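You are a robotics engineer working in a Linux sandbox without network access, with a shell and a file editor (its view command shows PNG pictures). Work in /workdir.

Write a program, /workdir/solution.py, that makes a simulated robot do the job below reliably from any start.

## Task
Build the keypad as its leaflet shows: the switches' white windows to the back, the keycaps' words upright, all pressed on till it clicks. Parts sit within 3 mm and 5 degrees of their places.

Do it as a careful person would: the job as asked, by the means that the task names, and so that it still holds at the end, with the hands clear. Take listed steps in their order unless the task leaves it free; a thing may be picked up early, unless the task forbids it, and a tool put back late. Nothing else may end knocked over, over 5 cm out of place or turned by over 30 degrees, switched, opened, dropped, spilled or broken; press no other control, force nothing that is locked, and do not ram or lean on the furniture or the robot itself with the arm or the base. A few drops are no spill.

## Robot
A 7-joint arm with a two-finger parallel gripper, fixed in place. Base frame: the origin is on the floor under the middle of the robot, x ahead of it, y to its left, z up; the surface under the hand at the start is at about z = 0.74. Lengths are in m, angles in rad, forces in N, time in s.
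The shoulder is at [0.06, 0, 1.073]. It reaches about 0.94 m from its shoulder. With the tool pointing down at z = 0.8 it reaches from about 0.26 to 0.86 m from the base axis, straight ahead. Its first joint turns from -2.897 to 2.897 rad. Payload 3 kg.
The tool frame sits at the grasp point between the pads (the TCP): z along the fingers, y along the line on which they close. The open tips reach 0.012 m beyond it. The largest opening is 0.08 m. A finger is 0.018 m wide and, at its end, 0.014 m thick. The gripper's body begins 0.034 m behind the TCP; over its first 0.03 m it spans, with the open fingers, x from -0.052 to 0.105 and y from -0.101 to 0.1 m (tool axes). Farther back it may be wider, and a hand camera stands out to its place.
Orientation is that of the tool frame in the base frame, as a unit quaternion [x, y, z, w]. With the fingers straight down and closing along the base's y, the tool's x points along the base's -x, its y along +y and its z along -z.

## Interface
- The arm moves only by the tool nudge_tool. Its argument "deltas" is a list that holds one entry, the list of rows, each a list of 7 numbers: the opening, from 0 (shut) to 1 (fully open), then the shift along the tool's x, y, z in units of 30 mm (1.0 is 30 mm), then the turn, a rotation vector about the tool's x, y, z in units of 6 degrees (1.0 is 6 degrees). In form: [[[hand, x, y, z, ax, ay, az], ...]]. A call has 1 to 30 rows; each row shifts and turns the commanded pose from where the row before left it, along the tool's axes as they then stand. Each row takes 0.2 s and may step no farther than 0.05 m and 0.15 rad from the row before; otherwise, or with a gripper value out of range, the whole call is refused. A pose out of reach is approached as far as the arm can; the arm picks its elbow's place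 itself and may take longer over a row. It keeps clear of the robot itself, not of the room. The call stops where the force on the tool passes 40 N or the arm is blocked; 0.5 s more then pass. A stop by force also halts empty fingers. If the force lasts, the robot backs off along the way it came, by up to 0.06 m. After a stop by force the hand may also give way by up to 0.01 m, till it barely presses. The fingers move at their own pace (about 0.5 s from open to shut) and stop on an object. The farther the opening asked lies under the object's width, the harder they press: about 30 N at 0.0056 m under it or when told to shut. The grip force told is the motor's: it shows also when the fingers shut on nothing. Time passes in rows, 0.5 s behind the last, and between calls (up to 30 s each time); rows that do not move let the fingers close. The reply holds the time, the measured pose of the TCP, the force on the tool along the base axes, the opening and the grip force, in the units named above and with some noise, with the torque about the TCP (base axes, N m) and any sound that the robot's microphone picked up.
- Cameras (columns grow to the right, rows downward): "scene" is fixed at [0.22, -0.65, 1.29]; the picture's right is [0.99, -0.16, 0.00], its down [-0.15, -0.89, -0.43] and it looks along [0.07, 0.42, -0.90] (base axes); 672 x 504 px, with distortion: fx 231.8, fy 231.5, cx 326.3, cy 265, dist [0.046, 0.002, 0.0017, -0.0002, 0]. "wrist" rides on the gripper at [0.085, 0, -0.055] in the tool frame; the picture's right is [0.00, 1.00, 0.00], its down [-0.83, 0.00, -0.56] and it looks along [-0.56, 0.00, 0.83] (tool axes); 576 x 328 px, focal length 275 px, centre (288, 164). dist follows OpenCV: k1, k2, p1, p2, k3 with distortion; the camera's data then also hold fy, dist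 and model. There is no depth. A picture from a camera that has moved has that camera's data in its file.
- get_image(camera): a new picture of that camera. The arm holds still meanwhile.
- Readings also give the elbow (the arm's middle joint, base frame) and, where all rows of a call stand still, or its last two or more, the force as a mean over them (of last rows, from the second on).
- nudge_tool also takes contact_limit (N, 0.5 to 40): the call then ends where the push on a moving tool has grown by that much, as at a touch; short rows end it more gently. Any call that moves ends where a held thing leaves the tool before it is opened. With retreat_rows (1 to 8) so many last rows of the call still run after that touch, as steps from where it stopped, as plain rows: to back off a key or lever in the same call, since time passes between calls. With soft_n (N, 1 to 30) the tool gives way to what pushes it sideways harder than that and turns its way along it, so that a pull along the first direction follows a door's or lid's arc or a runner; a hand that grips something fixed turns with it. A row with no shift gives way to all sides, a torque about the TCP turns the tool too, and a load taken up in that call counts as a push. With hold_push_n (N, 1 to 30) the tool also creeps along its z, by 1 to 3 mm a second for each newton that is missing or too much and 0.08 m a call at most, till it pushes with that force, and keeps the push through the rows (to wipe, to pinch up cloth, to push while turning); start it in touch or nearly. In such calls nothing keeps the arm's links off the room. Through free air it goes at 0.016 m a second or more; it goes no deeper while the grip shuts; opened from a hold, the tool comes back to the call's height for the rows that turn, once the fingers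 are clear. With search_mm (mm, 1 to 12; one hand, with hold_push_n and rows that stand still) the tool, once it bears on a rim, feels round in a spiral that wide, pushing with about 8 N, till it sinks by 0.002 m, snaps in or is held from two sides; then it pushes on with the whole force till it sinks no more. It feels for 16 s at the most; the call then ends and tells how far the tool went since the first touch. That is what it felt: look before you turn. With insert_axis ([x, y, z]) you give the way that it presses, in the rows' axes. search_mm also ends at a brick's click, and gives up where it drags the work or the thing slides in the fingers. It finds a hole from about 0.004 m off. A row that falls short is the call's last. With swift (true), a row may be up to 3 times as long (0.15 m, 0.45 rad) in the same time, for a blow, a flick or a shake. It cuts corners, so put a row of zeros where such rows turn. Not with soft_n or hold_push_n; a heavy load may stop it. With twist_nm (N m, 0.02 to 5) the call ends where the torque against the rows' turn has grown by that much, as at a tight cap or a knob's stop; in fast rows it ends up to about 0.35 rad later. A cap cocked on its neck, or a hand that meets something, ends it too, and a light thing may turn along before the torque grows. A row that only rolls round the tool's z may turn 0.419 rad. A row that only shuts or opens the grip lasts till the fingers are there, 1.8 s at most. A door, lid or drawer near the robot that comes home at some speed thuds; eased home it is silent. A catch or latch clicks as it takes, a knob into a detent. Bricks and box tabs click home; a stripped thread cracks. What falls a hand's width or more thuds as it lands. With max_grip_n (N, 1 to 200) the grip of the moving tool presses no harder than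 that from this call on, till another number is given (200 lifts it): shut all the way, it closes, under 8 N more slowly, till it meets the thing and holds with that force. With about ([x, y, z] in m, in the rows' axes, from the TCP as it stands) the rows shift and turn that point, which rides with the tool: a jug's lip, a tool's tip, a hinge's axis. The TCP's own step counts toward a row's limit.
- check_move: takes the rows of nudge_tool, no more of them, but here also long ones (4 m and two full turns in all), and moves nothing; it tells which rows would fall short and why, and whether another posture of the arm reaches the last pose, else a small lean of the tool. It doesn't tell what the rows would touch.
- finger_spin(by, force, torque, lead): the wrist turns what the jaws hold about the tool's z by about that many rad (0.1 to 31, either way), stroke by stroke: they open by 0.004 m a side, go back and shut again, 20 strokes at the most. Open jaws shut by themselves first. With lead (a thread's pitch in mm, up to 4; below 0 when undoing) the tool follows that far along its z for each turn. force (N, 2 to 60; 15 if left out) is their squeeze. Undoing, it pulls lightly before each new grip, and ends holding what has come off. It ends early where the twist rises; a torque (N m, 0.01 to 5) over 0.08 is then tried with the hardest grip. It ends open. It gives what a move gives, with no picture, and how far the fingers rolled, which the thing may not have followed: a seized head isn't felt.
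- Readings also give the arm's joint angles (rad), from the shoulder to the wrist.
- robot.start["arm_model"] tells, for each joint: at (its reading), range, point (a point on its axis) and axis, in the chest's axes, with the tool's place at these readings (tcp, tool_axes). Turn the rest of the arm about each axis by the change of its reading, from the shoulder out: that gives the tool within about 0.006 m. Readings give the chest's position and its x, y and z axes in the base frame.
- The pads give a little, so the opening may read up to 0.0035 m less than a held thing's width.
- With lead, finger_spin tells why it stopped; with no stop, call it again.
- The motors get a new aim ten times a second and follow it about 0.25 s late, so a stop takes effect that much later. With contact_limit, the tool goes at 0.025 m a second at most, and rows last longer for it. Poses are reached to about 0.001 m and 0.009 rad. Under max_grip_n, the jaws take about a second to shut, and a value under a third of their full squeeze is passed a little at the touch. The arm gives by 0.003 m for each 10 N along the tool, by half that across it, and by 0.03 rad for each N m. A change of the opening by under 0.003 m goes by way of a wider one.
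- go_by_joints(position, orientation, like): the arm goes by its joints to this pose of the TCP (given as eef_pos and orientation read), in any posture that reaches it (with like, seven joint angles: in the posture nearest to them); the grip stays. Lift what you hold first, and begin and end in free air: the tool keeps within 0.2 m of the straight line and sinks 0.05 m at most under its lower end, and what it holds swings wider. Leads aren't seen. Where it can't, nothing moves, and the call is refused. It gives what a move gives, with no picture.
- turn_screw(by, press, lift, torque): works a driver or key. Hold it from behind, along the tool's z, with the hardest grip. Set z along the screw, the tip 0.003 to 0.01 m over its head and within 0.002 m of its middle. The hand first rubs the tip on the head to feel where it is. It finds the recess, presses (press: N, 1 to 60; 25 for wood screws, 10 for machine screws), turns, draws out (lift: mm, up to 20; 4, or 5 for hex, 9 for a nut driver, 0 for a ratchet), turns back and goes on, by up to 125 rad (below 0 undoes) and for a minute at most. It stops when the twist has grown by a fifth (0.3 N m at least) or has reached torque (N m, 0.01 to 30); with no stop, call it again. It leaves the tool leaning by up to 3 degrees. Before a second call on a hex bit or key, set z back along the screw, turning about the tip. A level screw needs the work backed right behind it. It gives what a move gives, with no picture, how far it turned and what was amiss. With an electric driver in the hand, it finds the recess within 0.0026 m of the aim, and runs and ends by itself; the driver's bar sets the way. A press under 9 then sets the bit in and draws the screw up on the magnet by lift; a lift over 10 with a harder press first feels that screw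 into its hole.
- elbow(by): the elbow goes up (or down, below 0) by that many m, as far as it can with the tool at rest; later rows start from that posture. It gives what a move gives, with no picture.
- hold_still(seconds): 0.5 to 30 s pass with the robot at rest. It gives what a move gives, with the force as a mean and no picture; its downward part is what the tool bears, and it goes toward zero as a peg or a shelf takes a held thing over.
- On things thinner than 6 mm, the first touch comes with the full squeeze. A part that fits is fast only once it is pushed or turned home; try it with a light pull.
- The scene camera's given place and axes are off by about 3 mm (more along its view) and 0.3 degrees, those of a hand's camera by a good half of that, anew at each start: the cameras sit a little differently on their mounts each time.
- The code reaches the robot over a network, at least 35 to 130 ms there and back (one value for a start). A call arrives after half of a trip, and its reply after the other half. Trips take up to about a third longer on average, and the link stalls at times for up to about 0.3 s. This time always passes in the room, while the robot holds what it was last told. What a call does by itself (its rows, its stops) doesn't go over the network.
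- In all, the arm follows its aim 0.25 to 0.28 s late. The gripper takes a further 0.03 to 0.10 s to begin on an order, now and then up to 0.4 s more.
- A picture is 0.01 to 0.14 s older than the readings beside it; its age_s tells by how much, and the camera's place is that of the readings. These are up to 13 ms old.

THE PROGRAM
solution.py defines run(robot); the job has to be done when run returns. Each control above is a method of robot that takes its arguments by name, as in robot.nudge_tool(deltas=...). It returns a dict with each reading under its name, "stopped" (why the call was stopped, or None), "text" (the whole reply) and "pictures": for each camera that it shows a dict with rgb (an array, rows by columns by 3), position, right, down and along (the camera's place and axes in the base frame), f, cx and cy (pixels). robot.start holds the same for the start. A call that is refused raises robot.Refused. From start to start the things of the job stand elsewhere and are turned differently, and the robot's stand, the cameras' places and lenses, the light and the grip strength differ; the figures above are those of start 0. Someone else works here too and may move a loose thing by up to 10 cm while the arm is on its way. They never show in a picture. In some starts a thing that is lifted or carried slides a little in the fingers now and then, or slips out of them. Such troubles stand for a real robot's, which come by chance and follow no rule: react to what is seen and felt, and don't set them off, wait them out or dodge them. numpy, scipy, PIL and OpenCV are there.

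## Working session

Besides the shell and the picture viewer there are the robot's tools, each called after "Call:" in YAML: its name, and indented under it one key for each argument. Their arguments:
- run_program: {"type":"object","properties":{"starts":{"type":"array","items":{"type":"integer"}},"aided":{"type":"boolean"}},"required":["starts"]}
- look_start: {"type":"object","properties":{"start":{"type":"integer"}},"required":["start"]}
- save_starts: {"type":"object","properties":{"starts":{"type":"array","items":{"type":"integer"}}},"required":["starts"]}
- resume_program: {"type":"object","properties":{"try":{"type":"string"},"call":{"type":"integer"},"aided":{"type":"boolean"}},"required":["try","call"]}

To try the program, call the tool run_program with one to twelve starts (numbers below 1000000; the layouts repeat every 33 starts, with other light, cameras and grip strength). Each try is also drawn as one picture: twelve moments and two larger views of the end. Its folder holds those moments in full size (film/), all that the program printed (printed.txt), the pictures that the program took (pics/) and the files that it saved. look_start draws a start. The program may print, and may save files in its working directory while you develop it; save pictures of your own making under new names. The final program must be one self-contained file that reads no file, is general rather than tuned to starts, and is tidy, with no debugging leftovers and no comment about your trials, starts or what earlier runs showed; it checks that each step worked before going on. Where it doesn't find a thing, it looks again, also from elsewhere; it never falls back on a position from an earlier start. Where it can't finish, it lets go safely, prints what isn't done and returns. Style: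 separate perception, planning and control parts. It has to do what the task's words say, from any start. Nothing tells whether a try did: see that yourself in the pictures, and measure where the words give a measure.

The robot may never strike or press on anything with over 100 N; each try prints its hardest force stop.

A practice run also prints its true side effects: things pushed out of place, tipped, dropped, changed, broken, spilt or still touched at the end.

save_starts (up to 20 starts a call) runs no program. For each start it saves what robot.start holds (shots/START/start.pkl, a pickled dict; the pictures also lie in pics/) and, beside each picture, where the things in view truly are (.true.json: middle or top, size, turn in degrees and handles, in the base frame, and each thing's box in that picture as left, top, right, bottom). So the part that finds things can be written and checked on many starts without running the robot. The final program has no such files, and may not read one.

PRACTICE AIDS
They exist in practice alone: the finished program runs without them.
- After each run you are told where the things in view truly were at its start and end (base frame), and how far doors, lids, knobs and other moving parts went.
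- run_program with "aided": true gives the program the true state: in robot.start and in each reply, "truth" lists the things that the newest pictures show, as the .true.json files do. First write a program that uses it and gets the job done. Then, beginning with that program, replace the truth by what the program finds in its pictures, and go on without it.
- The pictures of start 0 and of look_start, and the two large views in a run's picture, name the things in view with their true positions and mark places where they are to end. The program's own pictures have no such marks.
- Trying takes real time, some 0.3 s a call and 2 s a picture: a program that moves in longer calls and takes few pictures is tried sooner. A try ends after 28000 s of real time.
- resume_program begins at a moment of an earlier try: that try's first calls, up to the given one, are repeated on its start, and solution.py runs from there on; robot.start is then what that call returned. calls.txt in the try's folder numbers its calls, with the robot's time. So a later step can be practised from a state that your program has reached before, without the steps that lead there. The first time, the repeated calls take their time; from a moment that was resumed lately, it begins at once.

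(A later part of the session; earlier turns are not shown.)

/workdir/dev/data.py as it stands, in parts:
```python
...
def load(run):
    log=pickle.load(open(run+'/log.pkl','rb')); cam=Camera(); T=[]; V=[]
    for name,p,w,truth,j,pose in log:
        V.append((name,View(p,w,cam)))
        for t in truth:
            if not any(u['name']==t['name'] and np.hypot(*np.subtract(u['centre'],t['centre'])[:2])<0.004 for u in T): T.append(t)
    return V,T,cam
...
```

View /tmp/a.png

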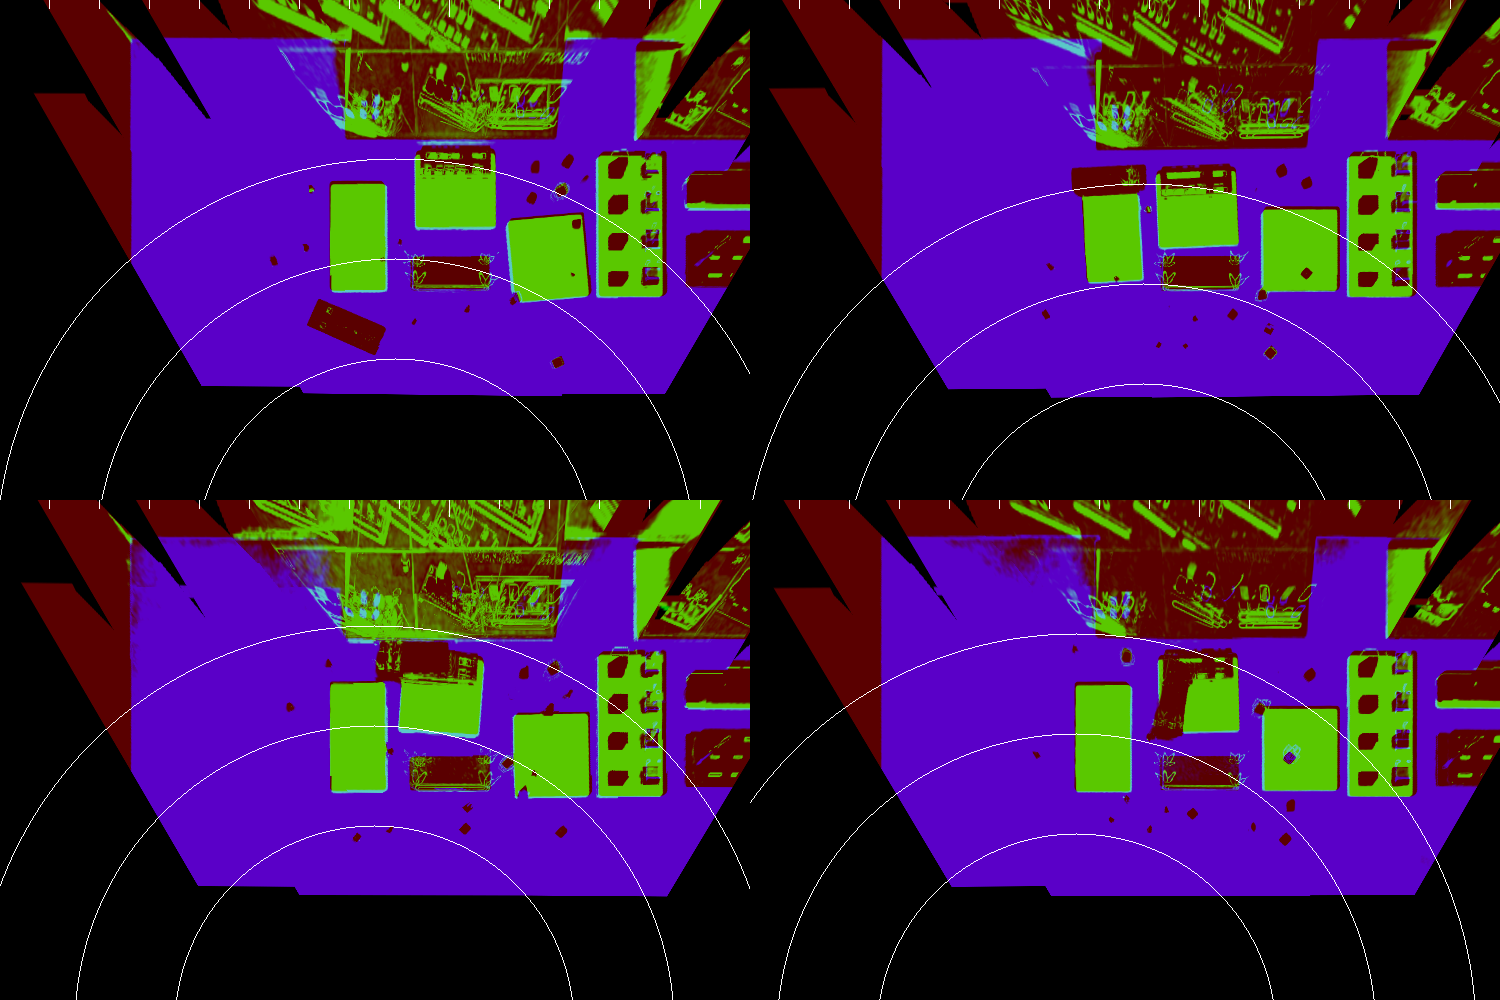

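```bash
cd /workdir && ls src dev && tail -n 32 runs/018_start23/printed.txt | cut -c1-150; echo; grep -n "" runs/016_start23/printed.txt | sed -n 1,45p | cut -c1-130; python - <<'E'
import pickle
st=pickle.load(open('/workdir/shots/5/start.pkl','rb')); print([k for k in st]); print(st['text'][:100])
E
```

```text
dev:
__pycache__
core.py
crops.py
data.py
eng.py
gather.py
lib0.py
m.py
meas2.py
meas3.py
meas4.py
meas5.py
meas_base.py
ortho.py
t.py
t1.py
t1.sh
t2.py
xp.py

src:
00_head.py
10_geom.py
20_product.py
30_see.py
31_find.py
32_parts.py
40_kin.py
41_plan.py
50_arm.py
    [-0.23 -0.62 -8.05] F [-0.4  2.   4.2] w 0.0  
    [-0.25 -0.45 -8.15] F [ 0.1 -1.3  7.6] w 0.0  
    [-0.2  -0.45 -8.24] F [-0.5 -3.6 12.8] w 0.0  
  open [-0.25  0.01 -8.25] F [-0.2 -0.2  0.3] w 19.1  
(46, 16) [ 561.45 -302.42  754.  ] yaw 0.0 tilt 0.0 0.64 0 (0, 0)
  shut [ 0.85  0.12 -0.3 ] - z 766.6 F [0.12, -0.08, 0.19] T [-0.01, 0.03, 0.03] w 19.2 g 20 
  inhand [-0.37  0.3  -0.    0.11  0.23  0.02] score 0.71
  inhand [-0.    0.33 -0.   -0.24  0.48  0.  ] score 0.55
  hover [-0.14  0.16  0.35] F [ 0.4 -1.   1. ] w 19.2  
    [-1.14  0.77  0.35] F [-0.1  0.1 -0. ] w 19.2  
    [-0.34 -0.14 -1.25] F [ 0.1  0.2 -0.2] w 19.2  
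    [-0.04  0.16 -2.75] F [ 0.1  0.1 -0.2] w 19.2  
    [ 0.26  0.86 -3.95] F [-0.4 -0.5 -0.1] w 19.2  
    [-0.04 -0.14 -4.65] F [ 0.4 -0.1  0.1] w 19.2  
    [-0.04 -0.14 -4.65] F [-0.   0.  -0.1] w 19.2  
    [-0.04 -0.04 -6.25] F [-0.3  0.2  0.1] w 19.2  
    [-0.14 -0.04 -7.35] F [0.  0.  0.2] w 19.2  
    [-0.24 -0.14 -8.25] F [-0.3  0.   1.1] w 19.2  
    [-0.24 -0.24 -8.25] F [0.3 0.  1.2] w 19.2  
      <<call 169 nudge_tool heard: snap at [0.5759, -0.1499, 0.7917] ['heard']>>
    [-0.14  0.06 -9.05] F [-0.3 -0.6  2.8] w 19.2  heard: snap
  open [ -0.14  -0.24 -10.25] F [0.2 0.4 1.1] w 24.0  
(46, -16) [ 720.04 -231.02  748.  ] yaw 0.0 tilt 0.0 0.68 0 (1.2, 0)
  shut [-0.86  1.22  0.8 ] - z 759.5 F [0.07, 0.03, 0.17] T [0.0, -0.01, 0.01] w 19.1 g 19 
  inhand [-0.1   0.2   0.    0.1  -0.44  0.  ] score 0.67
  inhand [-0.4   0.19 -0.   -0.07  0.4   0.01] score 0.63
  hover [0.3  0.24 0.45] F [-0.9 -0.1  0.1] w 19.1  
    [-0.11 -0.56  0.25] F [ 0.   0.2 -0.1] w 19.1  
    [-0.32  0.36 -0.45] F [ 0.  -1.2  2.3] w 19.1  
    [-0.4   0.31 -0.55] F [ 0.5 -0.4  4.2] w 19.1  
    [-0.3   0.24 -0.65] F [-1.3 -0.8  8.4] w 19.1  
  open [-0.4   0.37 -0.55] F [0.1 0.1 0.3] w 24.4  

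1:plate [ 0.05  0.12  0.   -0.    0.    1.19]
2:white [687.77 162.98 749.25] yaw -103.9 tilt 0.0 0.76 0.3
3:  shut [-0.15  0.31 -0.55] - z 762.4 F [0.11, 0.19, 0.08] T [0.0, -0.01, -0.02] w 14.6 g 18 
4:  inhand [ 0.86 -0.12 -0.   -0.09 -0.08 -0.06] score 0.57
5:  inhand [-0.05 -0.08 -0.   -0.06 -0.09 -0.05] score 0.49
6:  hover [0.31 0.07 6.05] F [-0.1  0.6  0.7] w 14.6  
7:    [0.21 0.07 6.05] F [-0.2 -0.3 -0. ] w 14.6  
8:    [-0.39  0.28  4.45] F [ 0.1 -0.1  0.3] w 14.6  
9:    [-0.39  0.28  4.55] F [ 0.   0.  -0.2] w 14.6  
10:    [ 0.8  -0.23  3.55] F [ 0.2 -0.1 -0. ] w 14.6  
11:    [-0.4  -0.42  2.65] F [1.1 0.4 0.3] w 14.6  
12:    [-0.4  -0.42  2.55] F [1.3 0.4 0.5] w 14.6  
13:    [0.01 0.68 1.45] F [-0.3  0.3  0.9] w 14.6  
14:    [-0.48  0.2   1.35] F [2.5 0.2 1.7] w 14.6  
15:    [-0.39  0.28  1.25] F [ 1.1 -0.5  3.1] w 14.6  
16:    [0.11 0.17 0.05] F [-0.2  0.4  2.7] w 14.6  heard: snap
17:    [0.11 0.07 0.05] F [-0.6 -0.1  2.8] w 14.6  
18:    [-0.09  0.08 -0.55] F [ 0.5 -0.7  4.1] w 14.6  
19:    [-0.2  -0.09 -0.55] F [0.9 0.6 4.2] w 14.6  
20:    [-0.3  -0.09 -0.55] F [1.1 0.9 4.4] w 14.6  
21:    [-0.2  -0.05 -0.65] F [-1.5 -0.4  7.2] w 14.6  
22:    [-0.2  -0.11 -0.65] F [-0.9  1.8  6.7] w 14.6  
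23:    [-0.2  -0.15 -0.65] F [-0.6  1.9  6.5] w 14.6  
24:    [-0.18 -0.13 -0.65] F [-0.6  1.   9.2] w 14.6  
25:    [-0.18 -0.13 -0.65] F [-0.9  0.9  9.2] w 14.6  
26:    [-0.18 -0.13 -0.85] F [-0.6  0.7 10.9] w 14.6  
27:    [-0.1  -0.05 -0.85] F [-2.1 -2.4 11.9] w 14.6  
28:    [ 0.24 -0.05 -1.45] F [-2.2 -3.5 14.2] w 14.6  
29:  open [ 0.31  0.21 -1.45] F [-0.1  0.1  0.2] w 24.3  
30:  left [ 1.52  0.02 32.25] F [ 0.2 -0.2 -0.3] w 19.7  
31:plate [-0.19 -0.74 -0.    0.    0.   -0.42]
32:purple [458.12 204.77 749.25] yaw 67.4 tilt 0.0 0.80 0.3
33:  shut [ 0.04 -0.1   0.25] - z 761.6 F [-0.02, -0.08, 0.05] T [-0.02, -0.02, -0.01] w 14.9 g 18 
34:  inhand [ 0.19  0.34  0.   -0.06 -0.01  0.03] score 0.62
35:  inhand [ 0.06  0.01  0.   -0.03  0.15  0.04] score 0.57
36:  hover [-0.25  0.32  5.65] F [ 0.4 -0.7 -0.5] w 14.9  
37:    [ 0.04 -0.89  5.05] F [-0.1  0.6  0.5] w 14.9  
38:    [-0.65 -0.38  4.95] F [ 0.6 -0.3  2.1] w 14.9  heard: snap
39:  open [-0.45 -0.18  3.95] F [-0.  -0.3  0.1] w 19.8  
40:  left [-1.06 -0.68 43.55] F [0.4 0.1 0.2] w 19.8  
41:plate [ 0.15  0.21 -0.    0.    0.    0.14]
42:orange [547.66  37.08 755.25] yaw -133.2 tilt 0.0 0.79 0.3
43:  shut [-0.02 -0.73 -0.65] - z 768.5 F [-0.04, -0.17, 0.04] T [-0.01, 0.0, -0.02] w 14.8 g 18 
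44:  inhand [ 0.01 -0.16 -0.    0.16  0.06  0.06] score 0.58
45:  inhand [-0.32 -0.03 -0.    0.03 -0.03  0.01] score 0.40
['stopped', 'text', 'clock', 'eef_pos', 'orientation', 'force', 'ft_torque', 'width', 'grip_force', 'joint angles', 'elbow', 'chest position', 'chest axes', 'pictures', 'arm_model']
clock: 0.0
eef_pos: [0.3811, 0.0432, 1.0718]
orientation: [0.0, 1.0, 0.0, 0.0]
force: [-0.2, -0.5, -
```

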